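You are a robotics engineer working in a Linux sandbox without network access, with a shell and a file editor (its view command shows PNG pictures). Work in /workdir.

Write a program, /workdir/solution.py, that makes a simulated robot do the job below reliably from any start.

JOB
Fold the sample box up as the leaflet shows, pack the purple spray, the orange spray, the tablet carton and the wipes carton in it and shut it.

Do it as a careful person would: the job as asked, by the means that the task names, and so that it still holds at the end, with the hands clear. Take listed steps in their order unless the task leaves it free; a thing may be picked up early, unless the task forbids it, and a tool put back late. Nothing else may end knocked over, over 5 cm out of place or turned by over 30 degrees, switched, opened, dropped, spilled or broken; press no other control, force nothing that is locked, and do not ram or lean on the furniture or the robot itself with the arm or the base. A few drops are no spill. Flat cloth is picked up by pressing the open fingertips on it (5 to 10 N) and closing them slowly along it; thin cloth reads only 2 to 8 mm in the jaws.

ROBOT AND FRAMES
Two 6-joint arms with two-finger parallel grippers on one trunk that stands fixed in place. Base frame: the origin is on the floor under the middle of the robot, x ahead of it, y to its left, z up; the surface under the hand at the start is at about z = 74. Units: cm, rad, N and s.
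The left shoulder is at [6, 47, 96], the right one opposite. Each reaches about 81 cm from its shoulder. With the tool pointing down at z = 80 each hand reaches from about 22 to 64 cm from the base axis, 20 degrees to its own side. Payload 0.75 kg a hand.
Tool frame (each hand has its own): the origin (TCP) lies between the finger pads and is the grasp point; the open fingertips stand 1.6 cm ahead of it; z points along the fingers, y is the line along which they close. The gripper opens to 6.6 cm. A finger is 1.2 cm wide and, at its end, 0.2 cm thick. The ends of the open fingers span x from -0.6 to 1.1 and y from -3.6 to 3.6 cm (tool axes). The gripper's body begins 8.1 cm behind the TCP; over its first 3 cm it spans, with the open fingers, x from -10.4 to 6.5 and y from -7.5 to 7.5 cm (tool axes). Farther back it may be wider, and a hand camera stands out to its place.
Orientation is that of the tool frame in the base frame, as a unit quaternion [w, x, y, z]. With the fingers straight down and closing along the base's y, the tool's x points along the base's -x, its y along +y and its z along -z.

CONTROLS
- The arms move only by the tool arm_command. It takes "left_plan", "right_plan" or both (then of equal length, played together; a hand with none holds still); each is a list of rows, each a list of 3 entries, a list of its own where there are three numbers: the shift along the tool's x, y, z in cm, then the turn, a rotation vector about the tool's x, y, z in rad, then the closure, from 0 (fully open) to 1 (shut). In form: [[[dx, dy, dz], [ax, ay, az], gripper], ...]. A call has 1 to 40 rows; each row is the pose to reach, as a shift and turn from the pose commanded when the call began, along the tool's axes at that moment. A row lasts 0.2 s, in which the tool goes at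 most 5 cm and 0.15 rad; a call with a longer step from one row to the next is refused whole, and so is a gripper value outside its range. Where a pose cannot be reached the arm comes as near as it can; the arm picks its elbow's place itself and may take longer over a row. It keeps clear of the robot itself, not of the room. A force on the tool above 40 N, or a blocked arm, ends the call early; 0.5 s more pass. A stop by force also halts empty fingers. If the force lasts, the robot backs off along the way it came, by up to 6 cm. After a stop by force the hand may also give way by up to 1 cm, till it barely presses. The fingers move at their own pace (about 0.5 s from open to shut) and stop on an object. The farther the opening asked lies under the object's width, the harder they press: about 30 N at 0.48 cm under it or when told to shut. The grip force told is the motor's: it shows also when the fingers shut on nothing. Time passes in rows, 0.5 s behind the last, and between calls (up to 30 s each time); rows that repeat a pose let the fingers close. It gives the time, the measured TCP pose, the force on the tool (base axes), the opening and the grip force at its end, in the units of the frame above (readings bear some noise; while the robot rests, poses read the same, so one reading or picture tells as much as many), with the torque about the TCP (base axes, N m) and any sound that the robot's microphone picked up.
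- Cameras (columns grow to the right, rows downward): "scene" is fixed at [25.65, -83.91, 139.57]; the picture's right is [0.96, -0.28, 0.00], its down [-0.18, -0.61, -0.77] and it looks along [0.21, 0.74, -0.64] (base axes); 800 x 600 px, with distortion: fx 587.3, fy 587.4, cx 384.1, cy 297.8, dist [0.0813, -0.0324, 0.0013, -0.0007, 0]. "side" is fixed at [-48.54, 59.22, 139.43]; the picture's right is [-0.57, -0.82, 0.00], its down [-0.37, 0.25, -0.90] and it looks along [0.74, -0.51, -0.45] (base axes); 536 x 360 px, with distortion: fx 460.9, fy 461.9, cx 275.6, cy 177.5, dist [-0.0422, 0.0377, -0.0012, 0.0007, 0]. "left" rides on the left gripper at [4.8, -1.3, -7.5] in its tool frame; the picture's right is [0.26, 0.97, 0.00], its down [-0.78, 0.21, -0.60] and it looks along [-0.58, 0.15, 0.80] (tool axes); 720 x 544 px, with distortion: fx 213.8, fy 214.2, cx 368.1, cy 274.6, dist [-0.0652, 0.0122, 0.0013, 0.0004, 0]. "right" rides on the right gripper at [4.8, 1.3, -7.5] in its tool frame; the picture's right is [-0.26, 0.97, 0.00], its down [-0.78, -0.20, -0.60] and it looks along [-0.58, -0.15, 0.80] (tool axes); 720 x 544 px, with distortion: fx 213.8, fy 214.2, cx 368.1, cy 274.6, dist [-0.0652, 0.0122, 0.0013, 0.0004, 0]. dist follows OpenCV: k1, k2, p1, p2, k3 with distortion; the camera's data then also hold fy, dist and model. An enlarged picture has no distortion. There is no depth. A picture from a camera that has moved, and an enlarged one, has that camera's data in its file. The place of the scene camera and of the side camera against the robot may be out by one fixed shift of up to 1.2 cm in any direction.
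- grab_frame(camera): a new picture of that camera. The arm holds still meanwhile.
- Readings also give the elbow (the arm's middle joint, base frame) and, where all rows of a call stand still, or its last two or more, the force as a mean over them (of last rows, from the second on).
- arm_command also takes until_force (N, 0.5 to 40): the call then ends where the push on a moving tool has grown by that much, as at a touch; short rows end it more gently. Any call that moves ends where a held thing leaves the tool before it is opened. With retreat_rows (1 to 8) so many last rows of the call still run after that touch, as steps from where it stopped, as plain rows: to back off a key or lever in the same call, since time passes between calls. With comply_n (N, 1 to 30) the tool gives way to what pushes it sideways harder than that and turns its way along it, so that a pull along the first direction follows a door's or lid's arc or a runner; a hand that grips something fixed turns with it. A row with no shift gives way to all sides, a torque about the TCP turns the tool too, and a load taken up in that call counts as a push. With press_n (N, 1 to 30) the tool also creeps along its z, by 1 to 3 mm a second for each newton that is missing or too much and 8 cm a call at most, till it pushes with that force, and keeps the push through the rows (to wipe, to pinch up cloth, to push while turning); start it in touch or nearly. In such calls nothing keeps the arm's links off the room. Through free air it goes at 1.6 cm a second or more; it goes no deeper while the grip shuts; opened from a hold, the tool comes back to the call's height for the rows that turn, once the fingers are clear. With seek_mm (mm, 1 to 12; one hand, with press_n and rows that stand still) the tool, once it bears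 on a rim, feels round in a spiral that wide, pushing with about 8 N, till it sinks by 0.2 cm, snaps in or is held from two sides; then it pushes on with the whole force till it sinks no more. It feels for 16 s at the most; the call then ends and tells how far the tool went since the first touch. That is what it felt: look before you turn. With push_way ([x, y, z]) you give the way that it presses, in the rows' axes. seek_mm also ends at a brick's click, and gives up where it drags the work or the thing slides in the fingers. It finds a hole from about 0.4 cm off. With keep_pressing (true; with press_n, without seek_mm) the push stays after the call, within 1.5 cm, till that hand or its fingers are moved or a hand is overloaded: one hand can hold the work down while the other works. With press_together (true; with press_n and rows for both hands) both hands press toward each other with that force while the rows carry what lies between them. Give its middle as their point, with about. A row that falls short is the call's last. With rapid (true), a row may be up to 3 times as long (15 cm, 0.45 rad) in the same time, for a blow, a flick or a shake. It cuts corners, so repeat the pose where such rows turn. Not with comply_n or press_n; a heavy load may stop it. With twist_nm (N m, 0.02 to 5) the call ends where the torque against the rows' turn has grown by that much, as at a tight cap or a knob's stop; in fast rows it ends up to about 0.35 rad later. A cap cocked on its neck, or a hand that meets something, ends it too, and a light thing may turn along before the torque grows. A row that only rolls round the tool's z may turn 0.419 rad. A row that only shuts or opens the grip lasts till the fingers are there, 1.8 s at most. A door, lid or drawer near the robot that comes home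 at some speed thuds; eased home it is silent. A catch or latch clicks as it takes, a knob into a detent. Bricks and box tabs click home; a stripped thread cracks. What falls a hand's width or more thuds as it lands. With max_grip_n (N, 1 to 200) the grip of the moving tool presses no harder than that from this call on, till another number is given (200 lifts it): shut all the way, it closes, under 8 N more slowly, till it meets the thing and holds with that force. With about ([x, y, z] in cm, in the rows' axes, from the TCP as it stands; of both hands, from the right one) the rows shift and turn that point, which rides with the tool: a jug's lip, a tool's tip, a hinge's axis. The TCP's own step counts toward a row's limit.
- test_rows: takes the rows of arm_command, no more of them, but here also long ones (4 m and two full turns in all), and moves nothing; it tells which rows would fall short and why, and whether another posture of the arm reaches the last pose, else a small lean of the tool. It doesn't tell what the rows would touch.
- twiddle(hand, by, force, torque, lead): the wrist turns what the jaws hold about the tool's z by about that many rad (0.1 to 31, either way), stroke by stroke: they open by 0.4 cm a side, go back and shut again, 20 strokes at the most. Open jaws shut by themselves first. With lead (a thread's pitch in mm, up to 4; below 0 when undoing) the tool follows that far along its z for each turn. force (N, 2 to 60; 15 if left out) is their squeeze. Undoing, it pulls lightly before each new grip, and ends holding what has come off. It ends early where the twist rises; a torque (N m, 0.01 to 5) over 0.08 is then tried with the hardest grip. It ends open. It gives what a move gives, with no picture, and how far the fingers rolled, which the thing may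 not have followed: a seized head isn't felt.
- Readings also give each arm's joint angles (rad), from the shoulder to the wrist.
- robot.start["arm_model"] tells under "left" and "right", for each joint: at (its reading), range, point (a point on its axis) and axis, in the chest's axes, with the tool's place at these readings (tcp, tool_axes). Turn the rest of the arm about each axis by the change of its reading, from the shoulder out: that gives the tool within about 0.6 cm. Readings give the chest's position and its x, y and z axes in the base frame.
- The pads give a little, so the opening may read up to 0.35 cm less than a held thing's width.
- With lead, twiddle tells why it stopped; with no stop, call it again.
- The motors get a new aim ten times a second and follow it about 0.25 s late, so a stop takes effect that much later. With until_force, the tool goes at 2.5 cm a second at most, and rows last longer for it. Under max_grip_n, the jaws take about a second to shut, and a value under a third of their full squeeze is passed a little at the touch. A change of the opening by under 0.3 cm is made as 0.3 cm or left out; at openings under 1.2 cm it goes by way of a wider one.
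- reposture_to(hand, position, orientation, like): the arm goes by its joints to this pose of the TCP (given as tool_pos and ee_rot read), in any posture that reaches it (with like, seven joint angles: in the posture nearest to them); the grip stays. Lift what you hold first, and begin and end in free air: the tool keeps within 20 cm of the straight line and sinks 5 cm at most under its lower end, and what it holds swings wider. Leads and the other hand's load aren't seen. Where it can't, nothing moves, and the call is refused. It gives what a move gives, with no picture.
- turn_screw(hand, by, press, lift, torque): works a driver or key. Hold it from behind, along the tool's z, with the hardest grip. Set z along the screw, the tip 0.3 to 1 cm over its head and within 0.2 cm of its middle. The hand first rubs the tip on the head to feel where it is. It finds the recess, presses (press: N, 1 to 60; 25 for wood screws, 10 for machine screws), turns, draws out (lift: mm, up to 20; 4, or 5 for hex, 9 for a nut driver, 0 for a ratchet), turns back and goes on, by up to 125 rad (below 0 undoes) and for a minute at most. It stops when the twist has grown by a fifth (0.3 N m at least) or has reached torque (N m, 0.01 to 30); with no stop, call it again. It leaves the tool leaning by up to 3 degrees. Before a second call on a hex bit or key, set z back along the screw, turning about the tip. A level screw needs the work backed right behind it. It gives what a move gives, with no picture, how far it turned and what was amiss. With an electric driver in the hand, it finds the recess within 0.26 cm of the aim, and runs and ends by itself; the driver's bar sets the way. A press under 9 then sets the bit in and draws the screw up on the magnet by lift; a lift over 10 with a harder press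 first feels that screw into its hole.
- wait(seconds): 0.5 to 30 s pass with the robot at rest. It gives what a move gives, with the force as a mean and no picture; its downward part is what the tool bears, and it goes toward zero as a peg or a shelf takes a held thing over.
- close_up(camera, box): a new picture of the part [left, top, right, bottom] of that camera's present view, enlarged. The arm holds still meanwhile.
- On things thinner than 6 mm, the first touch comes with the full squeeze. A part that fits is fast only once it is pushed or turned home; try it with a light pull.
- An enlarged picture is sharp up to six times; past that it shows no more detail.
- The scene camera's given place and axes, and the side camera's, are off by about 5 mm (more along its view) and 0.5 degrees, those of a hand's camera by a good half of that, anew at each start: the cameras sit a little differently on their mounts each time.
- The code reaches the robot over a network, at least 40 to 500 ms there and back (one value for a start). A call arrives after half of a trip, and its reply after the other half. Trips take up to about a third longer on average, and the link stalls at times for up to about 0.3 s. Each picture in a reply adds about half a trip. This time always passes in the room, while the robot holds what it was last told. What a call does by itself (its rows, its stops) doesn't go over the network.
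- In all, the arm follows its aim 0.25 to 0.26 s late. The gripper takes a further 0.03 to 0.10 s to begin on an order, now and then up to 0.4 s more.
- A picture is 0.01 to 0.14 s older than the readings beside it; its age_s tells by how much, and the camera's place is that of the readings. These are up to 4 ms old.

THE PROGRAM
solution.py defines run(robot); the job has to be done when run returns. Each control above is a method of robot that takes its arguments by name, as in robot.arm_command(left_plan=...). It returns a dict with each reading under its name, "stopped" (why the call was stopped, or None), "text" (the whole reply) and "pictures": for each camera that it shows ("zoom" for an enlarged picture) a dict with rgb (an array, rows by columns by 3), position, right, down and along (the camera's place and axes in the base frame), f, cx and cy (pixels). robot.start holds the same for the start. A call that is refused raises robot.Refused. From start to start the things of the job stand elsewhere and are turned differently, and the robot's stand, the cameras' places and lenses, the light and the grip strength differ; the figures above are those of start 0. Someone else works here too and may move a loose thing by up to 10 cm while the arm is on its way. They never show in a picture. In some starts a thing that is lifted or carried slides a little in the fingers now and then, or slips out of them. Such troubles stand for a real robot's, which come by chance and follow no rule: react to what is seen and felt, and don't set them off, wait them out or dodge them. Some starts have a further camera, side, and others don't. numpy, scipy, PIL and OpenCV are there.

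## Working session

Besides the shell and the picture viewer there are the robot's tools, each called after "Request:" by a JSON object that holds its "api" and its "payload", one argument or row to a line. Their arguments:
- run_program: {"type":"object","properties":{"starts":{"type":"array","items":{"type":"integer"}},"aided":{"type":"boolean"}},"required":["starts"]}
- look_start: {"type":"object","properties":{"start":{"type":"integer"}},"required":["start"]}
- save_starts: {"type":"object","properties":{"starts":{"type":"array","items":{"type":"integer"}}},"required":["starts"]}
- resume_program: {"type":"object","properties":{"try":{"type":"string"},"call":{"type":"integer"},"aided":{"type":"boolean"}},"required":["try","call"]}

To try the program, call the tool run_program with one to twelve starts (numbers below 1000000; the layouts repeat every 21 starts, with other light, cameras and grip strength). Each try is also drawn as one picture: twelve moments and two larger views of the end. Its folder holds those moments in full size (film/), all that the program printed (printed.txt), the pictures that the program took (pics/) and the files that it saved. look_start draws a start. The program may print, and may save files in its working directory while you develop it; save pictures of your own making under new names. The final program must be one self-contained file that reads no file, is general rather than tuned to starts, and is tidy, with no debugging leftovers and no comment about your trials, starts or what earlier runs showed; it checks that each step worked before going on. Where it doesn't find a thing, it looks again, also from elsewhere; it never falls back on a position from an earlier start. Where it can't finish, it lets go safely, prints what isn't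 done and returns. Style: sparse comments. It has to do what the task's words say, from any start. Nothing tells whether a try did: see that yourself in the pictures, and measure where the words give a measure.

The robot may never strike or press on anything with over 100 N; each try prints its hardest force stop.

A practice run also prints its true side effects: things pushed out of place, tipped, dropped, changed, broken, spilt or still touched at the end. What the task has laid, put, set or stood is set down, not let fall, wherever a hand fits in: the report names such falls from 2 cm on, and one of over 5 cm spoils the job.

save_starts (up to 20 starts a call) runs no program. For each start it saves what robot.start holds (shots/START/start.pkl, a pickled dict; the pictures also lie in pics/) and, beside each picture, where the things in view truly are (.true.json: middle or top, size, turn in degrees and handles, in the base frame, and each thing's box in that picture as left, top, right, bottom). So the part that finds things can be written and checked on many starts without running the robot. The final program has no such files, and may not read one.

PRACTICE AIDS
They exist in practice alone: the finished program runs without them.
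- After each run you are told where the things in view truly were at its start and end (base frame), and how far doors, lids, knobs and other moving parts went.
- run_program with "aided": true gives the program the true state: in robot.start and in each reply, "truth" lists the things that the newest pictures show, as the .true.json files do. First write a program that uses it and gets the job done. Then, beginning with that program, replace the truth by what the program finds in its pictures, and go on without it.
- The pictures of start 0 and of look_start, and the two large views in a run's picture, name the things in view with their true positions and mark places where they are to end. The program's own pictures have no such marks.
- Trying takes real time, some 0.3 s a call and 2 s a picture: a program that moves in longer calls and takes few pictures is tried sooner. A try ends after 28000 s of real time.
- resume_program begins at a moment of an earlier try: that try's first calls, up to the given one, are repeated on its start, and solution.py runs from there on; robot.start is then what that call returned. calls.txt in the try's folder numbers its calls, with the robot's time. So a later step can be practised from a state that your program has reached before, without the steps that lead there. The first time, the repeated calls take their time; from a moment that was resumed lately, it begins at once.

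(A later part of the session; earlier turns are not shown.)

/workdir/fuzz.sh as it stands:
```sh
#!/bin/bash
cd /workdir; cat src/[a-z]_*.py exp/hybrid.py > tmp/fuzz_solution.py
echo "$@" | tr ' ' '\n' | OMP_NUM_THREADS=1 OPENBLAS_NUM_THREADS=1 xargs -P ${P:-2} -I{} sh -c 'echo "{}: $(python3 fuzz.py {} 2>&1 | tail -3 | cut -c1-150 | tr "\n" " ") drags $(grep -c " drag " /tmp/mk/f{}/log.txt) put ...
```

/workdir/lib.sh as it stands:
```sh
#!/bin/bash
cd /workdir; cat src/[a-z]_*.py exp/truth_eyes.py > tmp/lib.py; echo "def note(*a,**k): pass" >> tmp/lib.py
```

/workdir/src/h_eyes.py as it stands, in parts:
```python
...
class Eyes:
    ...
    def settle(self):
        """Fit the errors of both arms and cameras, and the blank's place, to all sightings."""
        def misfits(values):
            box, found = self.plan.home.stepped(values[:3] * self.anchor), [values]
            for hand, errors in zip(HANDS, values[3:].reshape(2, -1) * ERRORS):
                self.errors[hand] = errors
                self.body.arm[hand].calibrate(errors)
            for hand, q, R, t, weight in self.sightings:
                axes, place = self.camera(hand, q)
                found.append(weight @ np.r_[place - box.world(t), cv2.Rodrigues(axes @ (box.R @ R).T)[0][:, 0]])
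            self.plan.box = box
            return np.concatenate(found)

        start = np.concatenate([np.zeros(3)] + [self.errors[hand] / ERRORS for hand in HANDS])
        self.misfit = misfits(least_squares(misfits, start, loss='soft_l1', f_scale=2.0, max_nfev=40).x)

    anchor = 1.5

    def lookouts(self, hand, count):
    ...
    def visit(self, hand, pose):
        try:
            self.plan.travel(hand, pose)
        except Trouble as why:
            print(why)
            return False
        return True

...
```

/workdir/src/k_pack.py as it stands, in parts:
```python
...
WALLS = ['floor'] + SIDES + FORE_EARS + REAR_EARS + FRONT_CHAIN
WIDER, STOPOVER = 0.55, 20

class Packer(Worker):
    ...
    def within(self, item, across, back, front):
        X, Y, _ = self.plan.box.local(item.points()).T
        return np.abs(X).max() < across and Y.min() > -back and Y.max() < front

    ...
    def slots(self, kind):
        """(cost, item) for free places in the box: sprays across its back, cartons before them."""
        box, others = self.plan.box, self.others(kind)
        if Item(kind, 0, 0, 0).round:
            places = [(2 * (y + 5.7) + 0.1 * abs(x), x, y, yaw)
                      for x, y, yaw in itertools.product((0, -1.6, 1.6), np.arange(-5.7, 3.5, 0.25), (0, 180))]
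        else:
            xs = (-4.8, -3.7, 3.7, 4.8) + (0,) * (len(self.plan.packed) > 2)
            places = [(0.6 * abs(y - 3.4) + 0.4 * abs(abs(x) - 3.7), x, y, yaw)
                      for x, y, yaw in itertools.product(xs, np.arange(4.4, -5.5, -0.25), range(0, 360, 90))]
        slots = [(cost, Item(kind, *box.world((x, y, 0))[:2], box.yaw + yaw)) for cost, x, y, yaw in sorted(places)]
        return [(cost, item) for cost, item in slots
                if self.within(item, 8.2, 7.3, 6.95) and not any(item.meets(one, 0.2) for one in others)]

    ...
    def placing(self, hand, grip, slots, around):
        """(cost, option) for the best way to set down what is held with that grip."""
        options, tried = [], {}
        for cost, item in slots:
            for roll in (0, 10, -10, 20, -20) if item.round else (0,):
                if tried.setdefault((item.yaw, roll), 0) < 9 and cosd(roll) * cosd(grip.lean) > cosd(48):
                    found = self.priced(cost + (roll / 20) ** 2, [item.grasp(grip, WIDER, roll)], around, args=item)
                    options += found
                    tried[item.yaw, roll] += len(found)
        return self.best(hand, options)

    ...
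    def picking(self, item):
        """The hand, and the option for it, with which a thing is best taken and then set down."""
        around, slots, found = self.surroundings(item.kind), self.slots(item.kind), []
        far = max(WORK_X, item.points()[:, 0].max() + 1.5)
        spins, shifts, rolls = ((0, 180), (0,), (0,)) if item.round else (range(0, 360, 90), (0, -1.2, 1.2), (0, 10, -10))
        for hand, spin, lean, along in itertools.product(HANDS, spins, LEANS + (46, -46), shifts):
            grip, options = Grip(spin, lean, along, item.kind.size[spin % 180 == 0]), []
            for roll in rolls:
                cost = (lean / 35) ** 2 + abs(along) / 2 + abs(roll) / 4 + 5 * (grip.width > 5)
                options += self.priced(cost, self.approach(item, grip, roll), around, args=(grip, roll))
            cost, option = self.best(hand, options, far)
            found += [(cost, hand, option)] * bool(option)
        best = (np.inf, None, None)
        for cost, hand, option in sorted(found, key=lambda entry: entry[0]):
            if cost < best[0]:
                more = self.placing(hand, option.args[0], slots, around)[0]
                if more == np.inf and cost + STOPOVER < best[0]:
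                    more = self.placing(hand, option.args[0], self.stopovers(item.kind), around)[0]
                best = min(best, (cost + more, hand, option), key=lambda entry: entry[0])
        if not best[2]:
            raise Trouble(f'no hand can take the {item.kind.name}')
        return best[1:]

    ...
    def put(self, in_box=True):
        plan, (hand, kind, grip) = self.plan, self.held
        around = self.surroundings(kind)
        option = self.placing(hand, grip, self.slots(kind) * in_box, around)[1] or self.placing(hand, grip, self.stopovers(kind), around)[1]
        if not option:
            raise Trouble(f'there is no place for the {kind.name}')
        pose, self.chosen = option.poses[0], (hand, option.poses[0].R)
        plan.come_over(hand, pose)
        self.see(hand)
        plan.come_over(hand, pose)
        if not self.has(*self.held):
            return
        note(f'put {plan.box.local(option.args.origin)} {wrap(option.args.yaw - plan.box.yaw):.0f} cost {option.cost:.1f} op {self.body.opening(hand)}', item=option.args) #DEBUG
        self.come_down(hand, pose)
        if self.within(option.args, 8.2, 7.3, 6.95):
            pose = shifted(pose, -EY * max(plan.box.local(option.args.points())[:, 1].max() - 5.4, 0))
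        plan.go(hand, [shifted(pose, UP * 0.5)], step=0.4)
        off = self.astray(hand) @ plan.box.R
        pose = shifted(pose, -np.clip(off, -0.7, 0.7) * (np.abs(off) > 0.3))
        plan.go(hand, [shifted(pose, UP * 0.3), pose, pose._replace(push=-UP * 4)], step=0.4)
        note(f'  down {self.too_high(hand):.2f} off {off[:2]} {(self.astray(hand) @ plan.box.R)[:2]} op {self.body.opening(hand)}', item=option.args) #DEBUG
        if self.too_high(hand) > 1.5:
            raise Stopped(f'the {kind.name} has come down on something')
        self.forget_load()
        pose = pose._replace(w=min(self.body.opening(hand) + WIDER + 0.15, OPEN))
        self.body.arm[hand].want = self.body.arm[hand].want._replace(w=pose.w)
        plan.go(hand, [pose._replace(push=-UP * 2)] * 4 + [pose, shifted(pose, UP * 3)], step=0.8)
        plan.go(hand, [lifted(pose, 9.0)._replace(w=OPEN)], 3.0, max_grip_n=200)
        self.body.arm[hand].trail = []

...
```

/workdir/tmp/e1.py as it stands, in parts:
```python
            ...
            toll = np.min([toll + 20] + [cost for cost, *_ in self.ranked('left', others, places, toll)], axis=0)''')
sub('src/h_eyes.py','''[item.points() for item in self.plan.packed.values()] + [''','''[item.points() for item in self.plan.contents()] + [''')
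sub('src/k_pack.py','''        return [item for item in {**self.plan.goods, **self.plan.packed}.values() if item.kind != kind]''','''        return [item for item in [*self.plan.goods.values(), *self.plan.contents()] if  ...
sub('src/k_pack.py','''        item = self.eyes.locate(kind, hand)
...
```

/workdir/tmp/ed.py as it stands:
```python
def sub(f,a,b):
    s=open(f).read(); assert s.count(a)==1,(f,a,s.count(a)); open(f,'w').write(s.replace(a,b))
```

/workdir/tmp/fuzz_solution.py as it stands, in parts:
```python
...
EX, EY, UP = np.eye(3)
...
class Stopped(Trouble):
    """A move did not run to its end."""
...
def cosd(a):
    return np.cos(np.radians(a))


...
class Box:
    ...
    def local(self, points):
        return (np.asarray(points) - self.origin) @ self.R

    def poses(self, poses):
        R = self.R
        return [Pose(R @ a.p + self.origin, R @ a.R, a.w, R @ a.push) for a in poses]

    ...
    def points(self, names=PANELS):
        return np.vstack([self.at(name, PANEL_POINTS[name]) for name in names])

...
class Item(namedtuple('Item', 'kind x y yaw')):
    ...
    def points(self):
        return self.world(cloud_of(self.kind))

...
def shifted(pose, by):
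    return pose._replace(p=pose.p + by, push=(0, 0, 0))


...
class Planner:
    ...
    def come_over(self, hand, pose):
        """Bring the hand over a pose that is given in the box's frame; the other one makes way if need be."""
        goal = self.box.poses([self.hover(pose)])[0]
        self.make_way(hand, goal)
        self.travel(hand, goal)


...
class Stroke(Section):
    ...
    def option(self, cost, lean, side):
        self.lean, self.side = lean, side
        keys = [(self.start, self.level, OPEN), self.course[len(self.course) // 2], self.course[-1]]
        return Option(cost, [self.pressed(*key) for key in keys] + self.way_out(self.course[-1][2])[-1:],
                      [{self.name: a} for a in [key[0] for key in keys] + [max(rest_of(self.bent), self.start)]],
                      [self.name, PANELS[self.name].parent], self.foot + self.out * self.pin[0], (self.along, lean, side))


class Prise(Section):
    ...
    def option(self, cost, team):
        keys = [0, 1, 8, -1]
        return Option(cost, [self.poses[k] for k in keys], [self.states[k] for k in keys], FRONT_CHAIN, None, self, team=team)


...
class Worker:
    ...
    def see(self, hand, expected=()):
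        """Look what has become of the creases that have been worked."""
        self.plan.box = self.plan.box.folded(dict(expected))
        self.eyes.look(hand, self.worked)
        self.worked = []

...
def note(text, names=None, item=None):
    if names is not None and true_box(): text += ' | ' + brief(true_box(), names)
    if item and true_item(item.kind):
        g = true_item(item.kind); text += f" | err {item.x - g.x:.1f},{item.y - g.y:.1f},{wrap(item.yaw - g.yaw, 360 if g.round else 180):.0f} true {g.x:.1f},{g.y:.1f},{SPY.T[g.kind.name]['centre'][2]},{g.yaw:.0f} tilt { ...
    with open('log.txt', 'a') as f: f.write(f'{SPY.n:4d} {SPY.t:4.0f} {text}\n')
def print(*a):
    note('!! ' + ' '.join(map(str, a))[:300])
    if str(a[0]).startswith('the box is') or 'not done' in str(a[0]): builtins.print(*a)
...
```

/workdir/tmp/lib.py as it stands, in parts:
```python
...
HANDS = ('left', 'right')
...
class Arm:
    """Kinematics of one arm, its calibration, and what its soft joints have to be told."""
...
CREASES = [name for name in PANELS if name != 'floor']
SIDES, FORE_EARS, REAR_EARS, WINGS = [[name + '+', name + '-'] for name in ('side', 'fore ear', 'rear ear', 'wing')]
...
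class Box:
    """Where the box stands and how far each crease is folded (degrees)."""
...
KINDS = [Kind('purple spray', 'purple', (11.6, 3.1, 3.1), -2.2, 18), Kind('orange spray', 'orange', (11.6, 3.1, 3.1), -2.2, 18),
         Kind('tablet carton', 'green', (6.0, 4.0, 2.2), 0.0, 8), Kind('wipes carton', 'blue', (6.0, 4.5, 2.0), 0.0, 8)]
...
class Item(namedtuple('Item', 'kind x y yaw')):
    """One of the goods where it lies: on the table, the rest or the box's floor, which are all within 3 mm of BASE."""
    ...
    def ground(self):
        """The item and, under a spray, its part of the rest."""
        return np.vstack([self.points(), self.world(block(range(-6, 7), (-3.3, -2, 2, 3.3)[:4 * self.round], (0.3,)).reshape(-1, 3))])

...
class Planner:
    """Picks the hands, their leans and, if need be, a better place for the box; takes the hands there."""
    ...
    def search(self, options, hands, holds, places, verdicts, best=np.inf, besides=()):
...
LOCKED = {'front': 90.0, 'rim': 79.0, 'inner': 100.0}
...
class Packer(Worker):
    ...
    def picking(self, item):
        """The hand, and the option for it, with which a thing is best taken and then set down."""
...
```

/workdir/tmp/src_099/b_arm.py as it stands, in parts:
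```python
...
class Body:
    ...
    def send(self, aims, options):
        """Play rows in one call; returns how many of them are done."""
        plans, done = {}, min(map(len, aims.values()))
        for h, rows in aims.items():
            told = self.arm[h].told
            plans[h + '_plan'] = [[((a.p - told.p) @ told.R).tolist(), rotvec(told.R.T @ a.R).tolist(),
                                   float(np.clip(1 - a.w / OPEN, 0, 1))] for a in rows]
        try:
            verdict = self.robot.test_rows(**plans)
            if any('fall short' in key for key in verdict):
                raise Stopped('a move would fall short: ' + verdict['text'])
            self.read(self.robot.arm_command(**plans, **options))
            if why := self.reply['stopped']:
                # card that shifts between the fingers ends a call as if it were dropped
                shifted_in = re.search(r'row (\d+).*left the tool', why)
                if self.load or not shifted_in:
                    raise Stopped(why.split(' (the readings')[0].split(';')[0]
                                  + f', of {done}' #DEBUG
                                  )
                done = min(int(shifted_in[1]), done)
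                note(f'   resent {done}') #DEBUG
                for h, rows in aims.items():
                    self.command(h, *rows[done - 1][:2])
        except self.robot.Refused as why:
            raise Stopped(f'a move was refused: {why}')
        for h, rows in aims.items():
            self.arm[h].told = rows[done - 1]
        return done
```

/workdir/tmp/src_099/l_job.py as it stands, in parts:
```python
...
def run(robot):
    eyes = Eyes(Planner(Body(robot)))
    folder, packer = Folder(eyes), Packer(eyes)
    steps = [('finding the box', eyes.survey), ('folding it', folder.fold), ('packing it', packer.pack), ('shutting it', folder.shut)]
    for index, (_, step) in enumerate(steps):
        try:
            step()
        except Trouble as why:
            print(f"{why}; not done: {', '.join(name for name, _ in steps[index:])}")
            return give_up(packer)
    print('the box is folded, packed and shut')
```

```bash
cd /workdir && for n in 51 52 54 55; do echo "== $n"; grep -B3 -A3 'not between' runs/103_start$n/log.txt | cut -c1-175; done; echo; sed -n '/check orange spray True/,/check wipes carton True/p' runs/103_start68/log.txt | cut -c1-175; grep -B4 -A3 "cannot reach" runs/103_start65/log.txt | cut -c1-170
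```

```text
== 51
1343 1410   check tablet carton False [15.93 11.79  0.3 ] -180 | err 0.8,-0.3,-4 true 50.4,14.0,75.1,4 tilt 0
1352 1416 pick left tablet carton (Grip(spin=0, lean=-12, along=0, width=4.0), 0) | err 0.1,-0.6,-2 true 50.4,14.0,75.1,4 tilt 0
1355 1419   between False | err -6.4,7.0,4 true 56.9,6.4,75.1,-2 tilt 0
1355 1419 !! the tablet carton is not between the fingers
1364 1424   check tablet carton False [21.7   4.26  0.3 ] -1 | err 0.2,-0.3,0 true 56.9,6.4,75.1,-2 tilt 0
1375 1435 pick left tablet carton (Grip(spin=180, lean=24, along=1.2, width=4.0), 10) | err 0.2,-0.4,0 true 56.9,6.4,75.1,-2 tilt 0
1378 1438   between True | err 0.3,-0.4,1 true 56.9,6.4,75.1,-2 tilt 0
--
1403 1463   check tablet carton False [-4.79  4.35  0.3 ] 90 | err 0.5,-0.3,0 true 30.1,6.6,75.4,90 tilt 0
1412 1469 pick left tablet carton (Grip(spin=180, lean=0, along=0, width=4.0), -10) | err 0.4,-0.3,4 true 30.1,6.6,75.4,90 tilt 0
1415 1471   between False | err 0.4,-0.3,4 true 30.1,6.6,75.4,90 tilt 0
1415 1471 !! the tablet carton is not between the fingers
1422 1476    look 1 [ 0.16 -0.09 -0.24] {'inner': 5} | (34.9,2.4,0) 
1423 1476   check tablet carton False [-4.8  4.1  0.3] 90 | err 0.5,-0.4,0 true 30.1,6.6,75.4,90 tilt 0
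1432 1482 pick left tablet carton (Grip(spin=180, lean=0, along=1.2, width=4.0), 0) | err 0.5,-0.3,0 true 30.1,6.6,75.4,90 tilt 0
== 52
1503 2039   check wipes carton False [32.39 22.41  0.3 ] 17 | err 0.9,0.2,1 true 62.6,18.3,75.0,-163 tilt 0
1513 2052 pick left wipes carton (Grip(spin=0, lean=-42, along=0, width=4.5), 0) | err 0.0,-0.0,1 true 62.6,18.3,75.0,-163 tilt 0
1516 2055   between False | err 0.0,-0.0,1 true 62.6,18.3,75.0,-163 tilt 0
1516 2055 !! the wipes carton is not between the fingers
1526 2062    look 4 [ 0.35  0.   -0.68] {'fore ear+': -7, 'fore ear-': -7} | (31.2,-3.9,1) 
1527 2062   check wipes carton False [31.31 21.63  0.3 ] 14 | err 0.0,-0.2,-2 true 62.6,18.3,75.0,-163 tilt 0
1536 2074 pick left wipes carton (Grip(spin=0, lean=-34, along=1.2, width=4.5), -10) | err -0.0,-0.0,-0 true 62.6,18.3,75.0,-163 tilt 0
== 54
1388 1938   check wipes carton False [23.69 24.07  0.3 ] 89 | err 0.0,-0.1,-3 true 59.6,18.4,75.0,-99 tilt 0
1398 1952 pick left wipes carton (Grip(spin=270, lean=-24, along=0, width=6.0), 0) | err -0.0,-0.2,2 true 59.6,18.4,75.0,-99 tilt 0
1401 1955   between True | err 0.6,0.5,-88 true 67.1,13.2,75.0,-99 tilt 0
1401 1955 !! the wipes carton is not between the fingers
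1411 1963    look 4 [0.03 0.03 0.34] {'rim': -6, 'inner': 5} | (31.6,-0.7,-11) 
1412 1963   check wipes carton False [32.16 20.33  0.3 ] 91 | err 0.1,-0.3,-1 true 67.1,13.2,75.0,-99 tilt 0
1423 1982 pick left wipes carton (Grip(spin=90, lean=46, along=1.2, width=6.0), 0) | err -0.1,-0.2,2 true 67.1,13.2,75.0,-99 tilt 0
== 55
1309 1457   check tablet carton False [10.83 17.88  0.3 ] -158 | err 0.5,0.1,-0 true 47.1,15.8,75.1,-169 tilt 0
1321 1470 pick left tablet carton (Grip(spin=0, lean=0, along=0, width=4.0), 0) | err 0.5,-0.1,-0 true 47.1,15.8,75.1,-169 tilt 0
1324 1472   between True | err -2.0,-1.0,3 true 52.4,20.9,75.1,-169 tilt 0
1324 1472 !! the tablet carton is not between the fingers
1331 1478    look 1 [-0.07  0.   -0.74] {'rim': -4, 'inner': 4, 'flap': -4} | (33.0,0.5,-11) 
1332 1478   check tablet carton False [15.08 23.66  0.3 ] 23 | err 0.5,-0.3,0 true 52.4,20.9,75.1,-169 tilt 0
1343 1490 pick left tablet carton (Grip(spin=0, lean=-12, along=0, width=4.0), 0) | err 0.5,-0.2,-1 true 52.4,20.9,75.1,-169 tilt 0

1455 1543   check orange spray True [ 1.87 -1.45  0.3 ] -180 | err -0.3,-0.1,0 true 36.9,3.3,75.9,204 tilt 90
1457 1543   check tablet carton False [41.47  4.8   0.3 ] -45 | err -0.3,-0.3,3 true 70.6,25.1,75.1,-24 tilt 0
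1471 1562 pick left tablet carton (Grip(spin=180, lean=34, along=1.2, width=4.0), 0) | err -0.3,-0.0,0 true 70.6,25.1,75.1,-24 tilt 0
1474 1565   between True | err -0.2,-0.1,2 true 70.6,25.1,75.1,-24 tilt 0
1476 1566    miss left -0.39 [0.09 0.03]
1478 1571   gripped 3.93 6.3N [-0.11 -0.1 ] | err -0.3,0.1,-1 true 70.6,25.0,75.2,-23 tilt 0
1488 1581 put [16.57 -1.55  0.3 ] -114 cost 20.8 op 3.93 | err 0.0,0.1,-1 true 50.0,8.9,81.9,-89 tilt 2
1494 1585   down -0.38 off [0.15 0.17] [0.16 0.07] op 3.93 | err -0.1,0.1,0 true 50.1,8.9,75.1,-90 tilt 0
1499 1588   check tablet carton False [16.61 -1.58  0.3 ] 66 | err -0.1,0.1,0 true 50.1,8.9,75.1,-90 tilt 0
1510 1600 pick left tablet carton (Grip(spin=180, lean=-24, along=0, width=4.0), 0) | err -0.1,0.1,0 true 50.1,8.9,75.1,-90 tilt 0
1513 1602   between True | err 0.0,0.2,1 true 50.1,8.9,75.1,-90 tilt 0
1515 1604    miss left -0.24 [ 0.04 -0.05]
1517 1609   gripped 3.93 6.7N [-0.32  0.08] | err 0.2,0.1,0 true 49.8,8.9,75.2,-90 tilt 0
1527 1622 put [-3.6   2.63  0.3 ] 180 cost 1.5 op 3.93 | err -0.5,-0.3,-0 true 30.3,5.0,82.0,24 tilt 1
1533 1626   down -0.04 off [0.13 0.18] [0.15 0.17] op 3.95 | err -0.5,-0.5,-1 true 30.3,5.2,75.4,25 tilt 0
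1538 1629   check tablet carton True [-2.95  3.3   0.3 ] -1 | err -0.0,0.1,-0 true 30.1,5.5,75.4,23 tilt 0
1539 1629   check wipes carton False [29.51  1.02  0.3 ] 49 | err -0.1,-0.1,-4 true 60.8,16.8,75.0,-103 tilt 0
1550 1643 pick left wipes carton (Grip(spin=90, lean=24, along=0, width=6.0), 0) | err -0.3,-0.0,-0 true 60.8,16.8,75.0,-103 tilt 0
1553 1645   between True | err -0.2,-0.1,-0 true 60.8,16.8,75.0,-103 tilt 0
1555 1647    miss left -0.33 [0.03 0.05]
1557 1651   gripped 5.91 6.5N [0.03 0.1 ] | err -0.3,-0.2,-0 true 60.8,17.0,75.0,-103 tilt 0
1569 1667 put [16.71 -1.37  0.3 ] -22 cost 20.8 op 5.91 | err 0.0,0.4,2 true 50.0,8.6,82.0,178 tilt 0
1575 1670   down -0.40 off [0.05 0.26] [-0.03  0.34] op 5.91 | err 0.0,0.0,1 true 50.0,9.0,75.0,179 tilt 0
1580 1674   check wipes carton False [16.46 -1.34  0.3 ] -23 | err -0.1,-0.1,0 true 49.9,9.0,75.0,179 tilt 0
1589 1682 pick left wipes carton (Grip(spin=0, lean=-12, along=-1.2, width=4.5), 0) | err -0.2,-0.1,-0 true 49.9,9.0,75.0,179 tilt 0
1592 1685   between True | err -0.2,0.0,-0 true 49.9,9.0,75.0,179 tilt 0
1594 1686    miss left -0.31 [ 0.28 -0.02]
1596 1691   gripped 4.41 7.3N [ 0.4  -0.13] | err -0.3,0.0,-0 true 50.0,8.9,75.1,179 tilt 0
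1603 1698    look 2 [ 0.18 -0.02  0.03] {'inner': 4} | (34.1,4.0,22) 
1606 1700 put [4.72 3.41 0.3 ] -90 cost 0.9 op 4.41 | err -0.4,0.1,-1 true 37.6,8.8,81.0,113 tilt 1
1612 1704   down 0.23 off [ 0.07 -0.  ] [ 0.18 -0.42] op 4.45 | err -0.8,1.3,0 true 38.0,7.6,75.3,112 tilt 0
1617 1708   check wipes carton True [4.92 1.93 0.3 ] 89 | err -0.1,0.0,-1 true 38.0,7.6,75.3,112 tilt 0
1620 1708   check orange spray True [ 1.93 -2.98  0.3 ] -180 | err -0.2,-0.3,0 true 37.2,2.3,75.9,202 tilt 90
1621 1708   check tablet carton True [-3.03  2.46  0.3 ] 1 | err 0.0,-0.2,0 true 30.3,5.3,75.4,23 tilt 0
1622 1708   check wipes carton True [4.93 1.93 0.3 ] 90 | err -0.1,0.0,0 true 38.0,7.6,75.3,112 tilt 0
 150  232   op 4.48(6.08) 0N | (35.6,-9.9,7) side+=8
 156  237    look 2 [0.03 0.05 1.03]  | (35.3,-10.0,7) side+=8
 165  249 stroke right side+ (5.5, 0, 1) plan 55 peak 29 dip -3.0
 169  254    miss right -0.11 [-0.02  0.1 ]
 171  256 !! the right arm cannot reach [ 45. -14.  77.]
 179  263    look 2 [-0.03  0.06  1.05]  | (35.3,-10.0,7) side+=8
 190  281 stroke right side+ (5.5, 0, -1) plan 50 peak 30 dip -3.7
 194  286    miss right 0.03 [ 0.07 -0.05]
```

View /workdir/runs/103_start53/film.png

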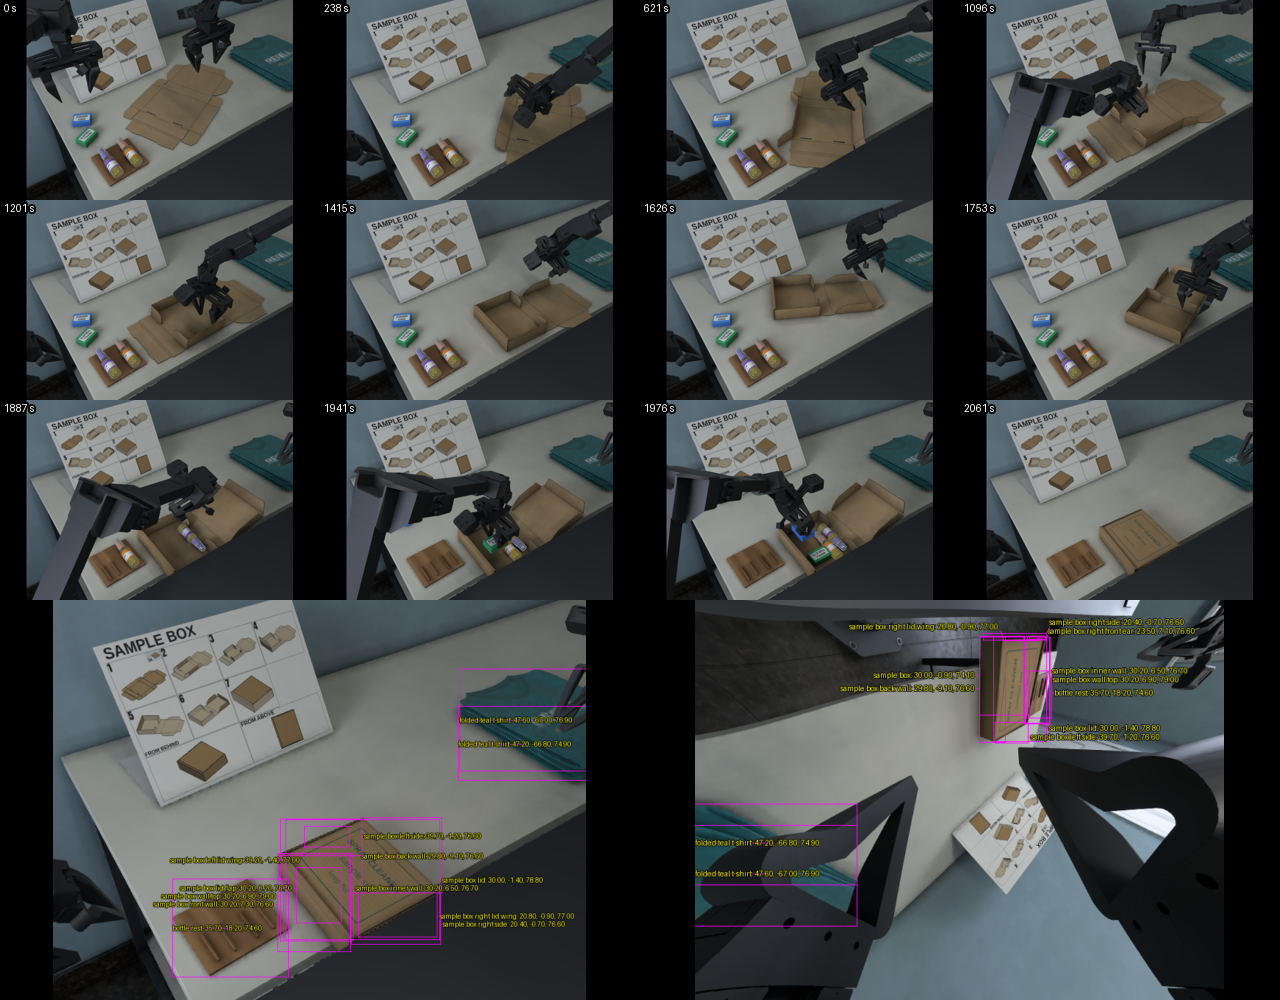

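```bash
cd /workdir && sed -n '/ 1375 1435\|^1375/,/^1460/p' runs/103_start51/log.txt | cut -c1-175; cat runs/103_start51/printed.txt | head; ls runs/103_start51
```

```text
1375 1435 pick left tablet carton (Grip(spin=180, lean=24, along=1.2, width=4.0), 10) | err 0.2,-0.4,0 true 56.9,6.4,75.1,-2 tilt 0
1378 1438   between True | err 0.3,-0.4,1 true 56.9,6.4,75.1,-2 tilt 0
1380 1439    miss left -0.43 [0.17 0.18]
1382 1444   gripped 4.16 6.3N [0.19 0.19] | err 0.2,-0.7,0 true 56.9,6.7,75.1,-2 tilt 0
1389 1452    look 2 [ 0.07 -0.22 -0.13] {'inner': 5} | (35.0,2.4,0) 
1392 1455 put [-4.8   4.04  0.3 ] 90 cost 2.1 op 4.16 | err 0.1,-0.2,1 true 30.5,6.2,82.7,89 tilt 9
1398 1459   down -0.62 off [0.09 0.19] [-0.07  0.31] op 3.92 | err 0.5,-0.6,-0 true 30.1,6.6,75.4,90 tilt 0
1403 1463   check tablet carton False [-4.79  4.35  0.3 ] 90 | err 0.5,-0.3,0 true 30.1,6.6,75.4,90 tilt 0
1412 1469 pick left tablet carton (Grip(spin=180, lean=0, along=0, width=4.0), -10) | err 0.4,-0.3,4 true 30.1,6.6,75.4,90 tilt 0
1415 1471   between False | err 0.4,-0.3,4 true 30.1,6.6,75.4,90 tilt 0
1415 1471 !! the tablet carton is not between the fingers
1422 1476    look 1 [ 0.16 -0.09 -0.24] {'inner': 5} | (34.9,2.4,0) 
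1423 1476   check tablet carton False [-4.8  4.1  0.3] 90 | err 0.5,-0.4,0 true 30.1,6.6,75.4,90 tilt 0
1432 1482 pick left tablet carton (Grip(spin=180, lean=0, along=1.2, width=4.0), 0) | err 0.5,-0.3,0 true 30.1,6.6,75.4,90 tilt 0
1435 1484   between True | err 0.4,-0.3,-0 true 29.9,6.7,75.4,91 tilt 0
1437 1486    miss left -0.12 [-0.02  0.34]
1439 1490   gripped 3.96 6.6N [-0.15  0.34] | err 0.6,-0.4,-2 true 30.0,6.7,75.5,92 tilt 0
1446 1494    look 2 [ 0.12 -0.04  0.19] {'inner': 4} | (34.4,2.6,1) 
1449 1496 put [-3.07  3.48  0.3 ] 89 cost 0.2 op 3.96 | err 1.0,-0.6,-4 true 30.7,6.3,82.1,94 tilt 1
1455 1501   down 0.03 off [-0.09  0.13] [ 0.13 -0.28] op 3.94 | err 0.9,0.8,-4 true 30.8,4.9,75.4,94 tilt 0
1460 1504   check tablet carton True [-3.58  2.3   0.3 ] 92 | err 0.4,-0.4,-1 true 30.8,4.9,75.4,94 tilt 0
the box is folded, packed and shut
calls.txt
dump.pkl
film
film.png
log.txt
pics
printed.txt
solution.py
```

```bash
cd /workdir && cat > tmp/e2.py <<'E'
import sys; sys.path.insert(0,'tmp')
from ed import sub
sub('src/k_pack.py','''        pose, self.chosen = option.poses[0], (hand, option.poses[0].R)
        plan.come_over(hand, pose)
        self.see(hand)''','''        pose, self.chosen = option.poses[0], (hand, option.poses[0].R)
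        # a carton is pushed back against the sprays, to leave room for the lid's flap
        back = max(plan.box.local(option.args.points())[:, 1].max() - 5.4, 0) * self.within(option.args, *SLOT)
        plan.come_over(hand, pose)
        self.see(hand)''')
sub('src/k_pack.py','''        if self.within(option.args, 8.2, 7.3, 6.95):
            pose = shifted(pose, -EY * max(plan.box.local(option.args.points())[:, 1].max() - 5.4, 0))
''','''        pose = shifted(pose, -EY * back)
''')
sub('src/k_pack.py','''if self.within(item, 8.2, 7.3, 6.95) and''','''if self.within(item, *SLOT) and''')
sub('src/k_pack.py','''WIDER, STOPOVER = 0.55, 20''','''WIDER, STOPOVER, SLOT = 0.55, 20, (8.2, 7.3, 6.95)''')
sub('src/k_pack.py','''        spins, shifts, rolls = ((0, 180), (0,), (0,)) if item.round else (range(0, 360, 90), (0, -1.2, 1.2), (0, 10, -10))
''','''        spins, shifts = ((0, 180), (0,)) if item.round else (range(0, 360, 90), (0, -1.2, 1.2))
''')
sub('src/k_pack.py','''            for roll in rolls:
                cost = (lean / 35) ** 2 + abs(along) / 2 + abs(roll) / 4 + 5''','''            for roll in (0, 10, -10) + (20, -20) * item.round:
                cost = (lean / 35) ** 2 + abs(along) / 2 + abs(roll) / (1 if item.round else 4) + 5''')
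sub('src/b_arm.py','''                    raise Stopped(why.split(' (the readings')[0].split(';')[0]
                                  + f', of {done}' #DEBUG
                                  )
''','''                    why = why.split(' (the readings')[0].split(';')[0] + f', of {done}' #DEBUG
                    raise Stopped(why.split(' (the readings')[0].split(';')[0])
''')
sub('src/h_eyes.py','values[:3] * self.anchor','values[:3] * 1.5')
sub('src/h_eyes.py','''        self.misfit = misfits(least_squares(misfits, start, loss='soft_l1', f_scale=2.0, max_nfev=40).x)

    anchor = 1.5
''','''        best = least_squares(misfits, start, loss='soft_l1', f_scale=2.0, max_nfev=40).x
        misfits(best)
        self.misfit = misfits(best) #DEBUG
''')
sub('src/l_job.py','''        except Trouble as why:
            print(f"{why}; not''','''        except Exception as why:
            print(f"{why}; not''')
sub('src/l_job.py','''            print(f"{why}; not done''','''            import traceback; note('CRASH ' + traceback.format_exc()) if not isinstance(why, Trouble) else 0 #DEBUG
            print(f"{why}; not done''')
E
python3 tmp/e2.py && cat > final.sh <<'E'
#!/bin/bash
# the tidy program: sources without their logging lines
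cd /workdir; python3 - <<'P'
import glob,re
parts=[''.join(l for l in open(f) if '#DEBUG' not in l).strip('\n') for f in sorted(glob.glob('src/[a-z]_*.py'))]
open('tmp/final.py','w').write('\n\n\n'.join(parts)+'\n')
P
E
chmod +x final.sh; ./final.sh; wc tmp/final.py; python3 -m pyflakes tmp/final.py 2>&1 | head; awk 'length>140' tmp/final.py | wc -l; awk 'length>130' tmp/final.py | wc -l;  awk 'length>120' tmp/final.py | wc -l; ./b.sh; ./fuzz.sh 207 230 233 218; cat src/d_view.py
```

```text
  2355  14297 120903 tmp/final.py
python3.13: No module named pyflakes
2
30
92
207: edge 21 sam(38,-5,185) pur(25,22,180) ora(31,22,180) tab(53,17,-157) wip(48,29,-129) the box is folded, packed and shut  drags 7 puts 4 !! 1
230: edge 18 sam(35,-4,211) pur(23,25,176) ora(30,25,176) tab(59,10,144) wip(51,23,-61) the box is folded, packed and shut  drags 4 puts 4 !! 1
233: edge 19 sam(36,-17,176) pur(30,16,-2) ora(24,17,-2) tab(59,25,104) wip(46,14,113) the box is folded, packed and shut  drags 7 puts 4 !! 1
218: edge 30 sam(47,-6,189) pur(40,24,158) ora(46,21,158) tab(65,22,-70) wip(69,13,21) the wipes carton is not packed; not done: packing it, shutting it  drags 8 puts 3 !! 17
# ---------------------------------------------------------------- fitting shapes to pictures

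BROWN, DARK, COARSE = 0.12, 0.42, 4
OFFSETS = np.arange(-12, 12.1, 0.75)
Edges = namedtuple('Edges', 'panel point way beside face crease')


def box_edges():
    """Points on both faces along the blank's cut edges and creases."""
    found = []
    for index, (name, panel) in enumerate(PANELS.items()):
        children = [child for child in PANELS.values() if child.parent == name]
        for a, b in zip(panel.outline, np.roll(panel.outline, -1, 0)):
            middle, count = (a + b) / 2, int(np.linalg.norm(b - a) / 0.55)
            if count < 3 or any(abs((middle - child.hinge) @ child.out) < 0.01 for child in children):
                continue
            crease = abs((middle - panel.hinge) @ panel.out) < 0.01
            found += [(index, point + UP * face * CARD / 2, unit(b - a), np.cross(unit(b - a), UP), face, crease)
                      for point in np.linspace(a, b, count + 1)[1:-1] for face in (-1, 1)]
    return Edges(*map(np.array, zip(*found)))


def carries(crease, name):
    return name is not None and (name == crease or carries(crease, PANELS[name].parent))


EDGES = box_edges()
PARENTS = np.array([list(PANELS).index(panel.parent or 'floor') for panel in PANELS.values()])
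CARRIED = np.array([[carries(crease, name) for crease in CREASES] for name in PANELS])
OUTLINES = {name: np.vstack([np.linspace(a, b, int(np.linalg.norm(b - a) / 4) + 1, endpoint=False)
                             for a, b in zip(panel.outline, np.roll(panel.outline, -1, 0))])
            for name, panel in PANELS.items()}
BORDERS = {name: ConvexHull(panel.outline[:, :2]).equations for name, panel in PANELS.items()}


def white_of(picture):
    rgb = picture['rgb'][::4, ::4].reshape(-1, 3).astype('f4')
    return np.median(rgb[rgb.sum(1) > np.percentile(rgb.sum(1), 85)], axis=0)


def camera_axes(picture):
    u, _, v = np.linalg.svd(np.column_stack([picture[axis] for axis in ('right', 'down', 'along')]))
    return u @ v


class View:
    """A picture without its distortion and colour cast, and the place that it was taken from."""

    def __init__(self, picture, white, R, t, robot_parts=()):
        self.R, self.t, self.slack, self.shades = R, t, (0.15, 0.003), None
        self.f, self.c = np.array([picture['f'], picture.get('fy', picture['f'])]), np.array([picture['cx'], picture['cy']])
        K = np.array([[self.f[0], 0, self.c[0]], [0, self.f[1], self.c[1]], [0, 0, 1]])
        rgb = cv2.undistort(np.ascontiguousarray(picture['rgb']), K, np.array(picture.get('dist', [0.0] * 5)))
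        rgb = cv2.GaussianBlur(rgb.astype('f4'), (0, 0), 0.7) / white
        self.rgb = rgb / max(np.percentile(rgb[::8, ::8].mean(2), 93), 0.5)
        light, brown = self.rgb.mean(2), self.rgb[..., 0] - self.rgb[..., 2]
        robot, grey = np.zeros(light.shape, 'u1'), np.ptp(self.rgb, axis=2) < BROWN
        for part in robot_parts:
            if ((part - t) @ R[:, 2]).max() > 3:
                cv2.fillConvexPoly(robot, cv2.convexHull(self.pixels(part).astype('i4')), 1)
        robot = cv2.morphologyEx(cv2.dilate(robot, np.ones((13, 13))) & (light < 0.62) & grey, cv2.MORPH_OPEN, np.ones((4, 4)))
        self.free = cv2.erode(1 - robot.astype('f4'), np.ones((9, 9)), borderValue=0)
        self.lit = self.free * ((light > DARK) | (brown > BROWN))
        self.near_card = self.free * cv2.dilate((brown > BROWN).astype('f4'), np.ones((7, 7)))
        self.features = np.dstack([np.log(light + 0.1), 1.5 * brown])
        self.card = self.shrunk(np.clip((brown - BROWN) / 0.06, -1, 1) * self.lit)

    @staticmethod
    def shrunk(image):
        return cv2.resize(image.astype('f4'), None, fx=1 / COARSE, fy=1 / COARSE, interpolation=cv2.INTER_AREA)

    def without(self, things):
        """The view with those things, each given by its points, blanked out."""
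        view, mask = copy.copy(self), np.ones_like(self.free)
        for points in things:
            if ((points - self.t) @ self.R[:, 2]).min() > 2:
                cv2.fillConvexPoly(mask, cv2.convexHull(self.pixels(points).astype('i4')), 0)
        mask = cv2.erode(mask, np.ones((11, 11)))
        view.free, view.lit, view.near_card = self.free * mask, self.lit * mask, self.near_card * mask
        view.card = self.card * self.shrunk(mask)
        return view

    def pixels(self, points):
        v = (points - self.t) @ self.R
        return np.clip(v[..., :2] / np.maximum(v[..., 2:], 0.5) * self.f + self.c, -9000, 9000)

    @staticmethod
    def sample(image, pixels):
        return cv2.remap(image, np.atleast_3d(pixels).astype('f4'), None, cv2.INTER_LINEAR)

    def silhouette(self, polygons):
        mask = np.zeros(self.card.shape, 'u1')
        corners = (((self.pixels(np.vstack(polygons)) + 0.5) / COARSE - 0.5) * 16).astype('i4')
        for polygon in np.split(corners, np.cumsum([len(polygon) for polygon in polygons])[:-1]):
            cv2.fillPoly(mask, [polygon], 1, shift=4)
        return mask > 0

    def cover(self, box):
        """How many more pixels of card than of other things lie within the box's silhouette."""
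        return self.card[self.silhouette([box.world(box.at(name, OUTLINES[name])) for name in PANELS])].sum() * COARSE ** 2

    def visible(self, box):
        """(indices, points, directions) of the edge points that face the camera and are not hidden."""
        turns, shifts = map(np.array, zip(*(box.frames[name] for name in PANELS)))
        angles, eye = np.array([0] + [box.angles[name] for name in CREASES])[EDGES.panel], box.local(self.t)
        mitre = EDGES.crease * np.tan(np.radians(np.minimum(angles, 110)) / 2) * np.where(EDGES.face > 0, -CARD / 2, CARD / 4)
        R = turns[EDGES.panel]
        points = np.einsum('nij,nj->ni', R, EDGES.point + EDGES.beside * mitre[:, None]) + shifts[EDGES.panel]
        rays = eye - points
        rays, far = rays / np.linalg.norm(rays, axis=1)[:, None], np.linalg.norm(rays, axis=1)
        first = (R[:, :, 2] * rays).sum(1) * EDGES.face
        second = np.where(EDGES.crease, (turns[PARENTS[EDGES.panel], :, 2] * rays).sum(1) * EDGES.face,
                          np.einsum('nij,nj,ni->n', R, EDGES.beside, rays))
        facing = np.where(EDGES.crease & (EDGES.face > 0), np.minimum(first, second), np.maximum(first, second))
        seen = (facing > 0.05) & ~(EDGES.crease & (angles < 20)) & ((box.world(points) - self.t) @ self.R[:, 2] > 4)
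        seen &= self.sample(self.free, self.pixels(box.world(points))[None])[0] > 0.5
        which = np.flatnonzero(seen)
        for index, name in enumerate(PANELS):
            start, way = (points[which] - shifts[index]) @ turns[index], rays[which] @ turns[index]
            length = (CARD / 2 - start[:, 2]) / (way[:, 2] + 1e-9)
            outside = ((start + way * length[:, None])[:, :2] @ BORDERS[name][:, :2].T + BORDERS[name][:, 2]).max(1)
            which = which[(outside > 0.1) | (length < 0.1) | (length > far[which]) | (EDGES.panel[which] == index)]
        return which, box.world(points[which]), np.einsum('nij,nj->ni', R[which], EDGES.way[which]) @ box.R.T

    def profiles(self, points, ways, offsets=OFFSETS):
        """How sharply the picture changes across each edge, and how many pixels the edge moves when its point does."""
        line = np.cross(points - self.t, ways) @ self.R
        line /= np.linalg.norm(line[:, :2], axis=1)[:, None] + 1e-9
        across, pixels = line[:, None, :2], self.pixels(points)[:, None] + offsets[:, None] * line[:, None, :2]
        along = across[..., ::-1] * [1.2, -1.2]
        change = sum(self.sample(self.features, pixels + along * k + across * d) * d for k in (-1, 1) for d in (-0.9, 0.9))
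        change = (change ** 2).sum(2)
        return (change / (change + 0.12 ** 2) * self.sample(self.near_card, pixels),
                line @ self.R.T * (self.f[0] / ((points - self.t) @ self.R[:, 2]))[:, None])

    def contour(self, box):
        """(panel, length in pixels, how sharp it is in the picture) for each piece of edge that is lit and in view."""
        which, points, ways = self.visible(box)
        if not len(which):
            return np.zeros((3, 0), int)
        lit = self.sample(cv2.blur(self.lit, (7, 7)), self.pixels(points)[None])[0] > 0.1
        length = np.linalg.norm(self.pixels(points + ways * 0.55) - self.pixels(points), axis=1)
        return EDGES.panel[which], np.minimum(length, 8) * lit, self.profiles(points, ways, np.array([-1.0, 0, 1]))[0].mean(1)

    def agreement(self, box):
        _, length, sharp = self.contour(box)
        return length @ (sharp - 0.35) + self.cover(box) / 8

    def move(self, shift, spin):
        self.t, self.R = self.t + shift, turn(spin) @ self.R


def climb(score, start, steps, halvings=4):
    """The values near start with the highest score."""
    values, best = np.array(start, float), score(start)
    for size in 0.5 ** np.arange(halvings + 1):
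        better = True
        while better:
            better = False
            for step in np.vstack([steps, np.negative(steps)]) * size:
                while (value := score(values + step)) > best:
                    values, best, better = values + step, value, True
    return values, best


def priors(views, spread):
    return 1 / np.concatenate([spread] + [np.repeat(view.slack, 3) for view in views]) ** 2


def adjust(views, box, spread, widths=((5, 3.5), (2.5, 1.8), (1.3, 1.0))):
    """Bring the box's edges onto those in the pictures, each camera giving way by its slack (cm, rad).

    spread tells how unsure x, y, yaw and the folds are. Returns the box and what the pictures tell (an inverse covariance).
    """
    prior = priors(views, spread)
    total, size = np.zeros(len(prior)), len(spread)
    for stage in widths:
        axes, hinges = np.transpose([(box.R @ box.frames[name][0] @ np.cross(PANELS[name].out, UP),
                                      box.world(box.at(name, PANELS[name].hinge))) for name in CREASES], (1, 0, 2))
        J, sharp, weight = np.zeros((0, len(prior))), np.zeros((0, len(OFFSETS))), np.zeros(0)
        for k, view in enumerate(views):
            which, points, ways = view.visible(box)
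            if not len(which):
                continue
            profiles, pull = view.profiles(points, ways)
            rows = np.zeros((len(which), len(prior)))
            rows[:, :2], rows[:, 2] = pull[:, :2], np.radians(np.cross(points - box.origin, pull)[:, 2])
            rows[:, 3:size] = np.radians((np.cross(points[:, None] - hinges, pull[:, None]) * axes).sum(2)) * CARRIED[EDGES.panel[which]]
            rows[:, size + 6 * k:size + 6 * k + 6] = -np.hstack([pull, np.cross(points - view.t, pull)])
            J, sharp = np.vstack([J, rows]), np.vstack([sharp, profiles ** 2])
            weight = np.append(weight, 0.15 / (0.5 ** 2 + 0.06 ** 2 * (pull ** 2).sum(1)))
        step = np.zeros(len(prior))
        for width in np.repeat(stage, 5):
            near = sharp * np.exp(-0.5 * ((OFFSETS - (J @ step)[:, None]) / width) ** 2)
            mass = near.sum(1) + 1e-9
            trust = weight * mass / (mass + 0.8)
            known = J.T @ (J * trust[:, None])
            step = np.linalg.solve(known + np.diag(prior), J.T @ (trust * (near @ OFFSETS) / mass) - prior * total)
        total += step
        box = box.stepped(step[:size])
        for view, change in zip(views, step[size:].reshape(-1, 6)):
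            view.move(change[:3], change[3:])
    return box, known
```

```bash
cd /workdir && ./lib.sh && python3 - <<'E'
import glob,re,numpy as np
for f in sorted(glob.glob('runs/*/log.txt')):
    first={}
    for l in open(f):
        m=re.search(r'(?:check|pick \w+) (\w+ (?:spray|carton)).*true ([-\d.]+),([-\d.]+),([\d.]+),([-\d]+)',l)
        if m:
            k=m[1]; p=np.array([float(m[2]),float(m[3])])
            if k in first and first[k] is not None and np.linalg.norm(p-first[k])>3:
                print(f.split('/')[1],k,first[k],p,'d %.1f r %.1f -> %.1f'%(np.linalg.norm(p-first[k]),np.hypot(*(first[k]-[6,47])),np.hypot(*(p-[6,47])))); first[k]=None
            first.setdefault(k,p); cur=k
        if 'gripped' in l and first: first[cur]=None
E
cat > tmp/reachmap.py <<'E'
import sys; sys.path.insert(0,'/workdir/tmp')
from lib import *
class B: pass
body=B(); body.arm={h:Arm(h) for h in HANDS}; body.load={}
plan=Planner(body); eyes=B(); eyes.plan=plan; eyes.body=body; eyes.rest={KINDS[0]:Item(KINDS[0],38,22,0).ground()}
ang={**dict.fromkeys(CREASES,0.0),**LOCKED,**dict.fromkeys(SIDES+FORE_EARS+REAR_EARS+WINGS,90.0),'flap':58,'back':27}
plan.box=Box(34,1,0,ang); plan.home=Box(43,-9,0); plan.table_edge=24
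P=Packer(eyes)
for r in (69,71,73,75):
  for y in (8,16,26):
    x=6+np.sqrt(r*r-(47-y)**2); out=''
    for yaw in range(0,180,15):
        try: h,o=P.picking(Item(KINDS[3],x,y,yaw)); out+=f' {h[0]}{o.args[0].lean:+03d}/{o.args[1]:+03d}'
        except Trouble: out+=' --------'
    print(r,f'{x:.0f},{y}',out,flush=True)
E
time python3 tmp/reachmap.py
```

```text
097_start21 tablet carton [66.2 16.3] [59.8  9.9] d 9.1 r 67.6 -> 65.4
099_start36 tablet carton [44.  26.9] [42.9 20.9] d 6.1 r 43.0 -> 45.2
102_start43 tablet carton [49.4 17.6] [47.5 11.2] d 6.7 r 52.4 -> 54.8
103_start51 tablet carton [50.4 14. ] [56.9  6.4] d 10.0 r 55.3 -> 65.1
103_start54 wipes carton [59.6 18.4] [67.1 13.2] d 9.1 r 60.8 -> 69.8
103_start55 tablet carton [47.1 15.8] [52.4 20.9] d 7.4 r 51.6 -> 53.2
69 63,8  l-46/-10 l+42/-10 l+42/+00 l+42/+10 l-42/+10 l+42/+00 l-46/-10 l+42/-10 l+42/+00 l+42/+10 l-42/+10 l+42/+00
69 68,16  l+42/+00 l+46/+10 l+42/-10 l+42/+00 l-34/+00 l+42/-10 l+42/+00 l+42/+10 l+42/-10 l+42/+00 l-34/+00 l+42/-10
69 72,26  l+42/+00 l+42/+10 l+42/-10 l+42/+00 l+42/+10 l-34/+00 l+42/+00 l+42/+10 l+46/-10 l+42/+00 l+42/+10 l-34/+00
71 65,8  l+46/+10 -------- l+42/-10 l-42/+00 l+42/-10 l+42/+00 l+42/+10 -------- l+42/-10 l-42/+00 l+42/-10 l+46/+00
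71 70,16  l+42/+10 l+46/+10 l+42/-10 l+42/+00 l+42/+10 l+42/-10 l+42/+10 l+46/+10 l+46/-10 l+46/+00 l+42/+10 l+46/-10
71 74,26  l+46/+00 l+46/+10 -------- l+42/-10 l+42/+00 l-42/+10 l+42/+00 l+42/+10 -------- l+42/-10 l+42/+00 l+42/-10
73 68,8  -------- -------- l+46/-10 -------- -------- l+46/+00 -------- -------- l+46/-10 -------- -------- l+46/+00
73 72,16  l-46/-10 -------- -------- -------- -------- l+46/-10 l-46/-10 -------- -------- -------- -------- l+46/-10
73 76,26  l+46/+00 -------- -------- l+46/-10 -------- -------- l+46/+00 -------- -------- l+46/-10 -------- --------
75 70,8  -------- -------- -------- -------- -------- -------- -------- -------- -------- -------- -------- --------
75 74,16  -------- -------- -------- -------- -------- -------- -------- -------- -------- -------- -------- --------
75 78,26  -------- -------- -------- -------- -------- -------- -------- -------- -------- -------- -------- --------
real	1m14.611s
user	1m14.735s
sys	0m0.040s
```

```bash
cd /workdir && python3 - <<'E'
import sys; sys.path.insert(0,'tmp')
from ed import sub
sub('src/k_pack.py','cosd(grip.lean) > cosd(48)','cosd(grip.lean) > cosd(51)')
sub('src/k_pack.py','LEANS + (46, -46)','LEANS + (46, -46, 50, -50)')
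E
./lib.sh; sed -i 's/(69,71,73,75)/(71,73)/' tmp/reachmap.py; python3 tmp/reachmap.py; ./b.sh; ./mocks.sh 0 3 5 6; ./fuzz.sh 218
```

```text
71 65,8  l+46/+10 -------- l-50/+10 l-50/-10 l+42/-10 l-50/+00 l-50/-10 -------- l-50/+10 l-50/-10 l+42/-10 l-50/+00
71 70,16  l+42/+10 l+46/+10 l-50/+10 l-50/+00 l+42/+10 l-50/+10 l+42/+10 l-50/-10 l+46/-10 l-50/+00 l+42/+10 l-50/+10
71 74,26  l+46/+00 l-50/-10 -------- l-50/+10 l+42/+00 l-42/+10 l+42/+00 l-50/-10 -------- l-50/+10 l+42/+00 l+42/-10
73 68,8  -------- -------- l-50/+10 l-50/-10 -------- l-50/+00 -------- -------- l+46/-10 l-50/-10 -------- l+46/+00
73 72,16  l-46/-10 -------- -------- l-50/+00 -------- l-50/+10 l-46/-10 -------- -------- l-50/+00 -------- l+46/-10
73 76,26  l+46/+00 -------- -------- l-50/+10 l-50/-10 -------- l+46/+00 -------- -------- l+46/-10 l-50/-10 --------
0: the box is folded, packed and shut mock ok 1391.5999999999992 550  drags 3 puts 4 !! 1
3: the box is folded, packed and shut mock ok 1536.9999999999982 605  drags 8 puts 4 !! 1
5: the box is folded, packed and shut mock ok 1585.3999999999987 620  drags 8 puts 4 !! 1
6: the box is folded, packed and shut mock ok 1658.1999999999978 658  drags 11 puts 5 !! 1
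218: edge 30 sam(47,-6,189) pur(40,24,158) ora(46,21,158) tab(65,22,-70) wip(69,13,21) the wipes carton is not packed; not done: packing it, shutting it  drags 8 puts 3 !! 17
```

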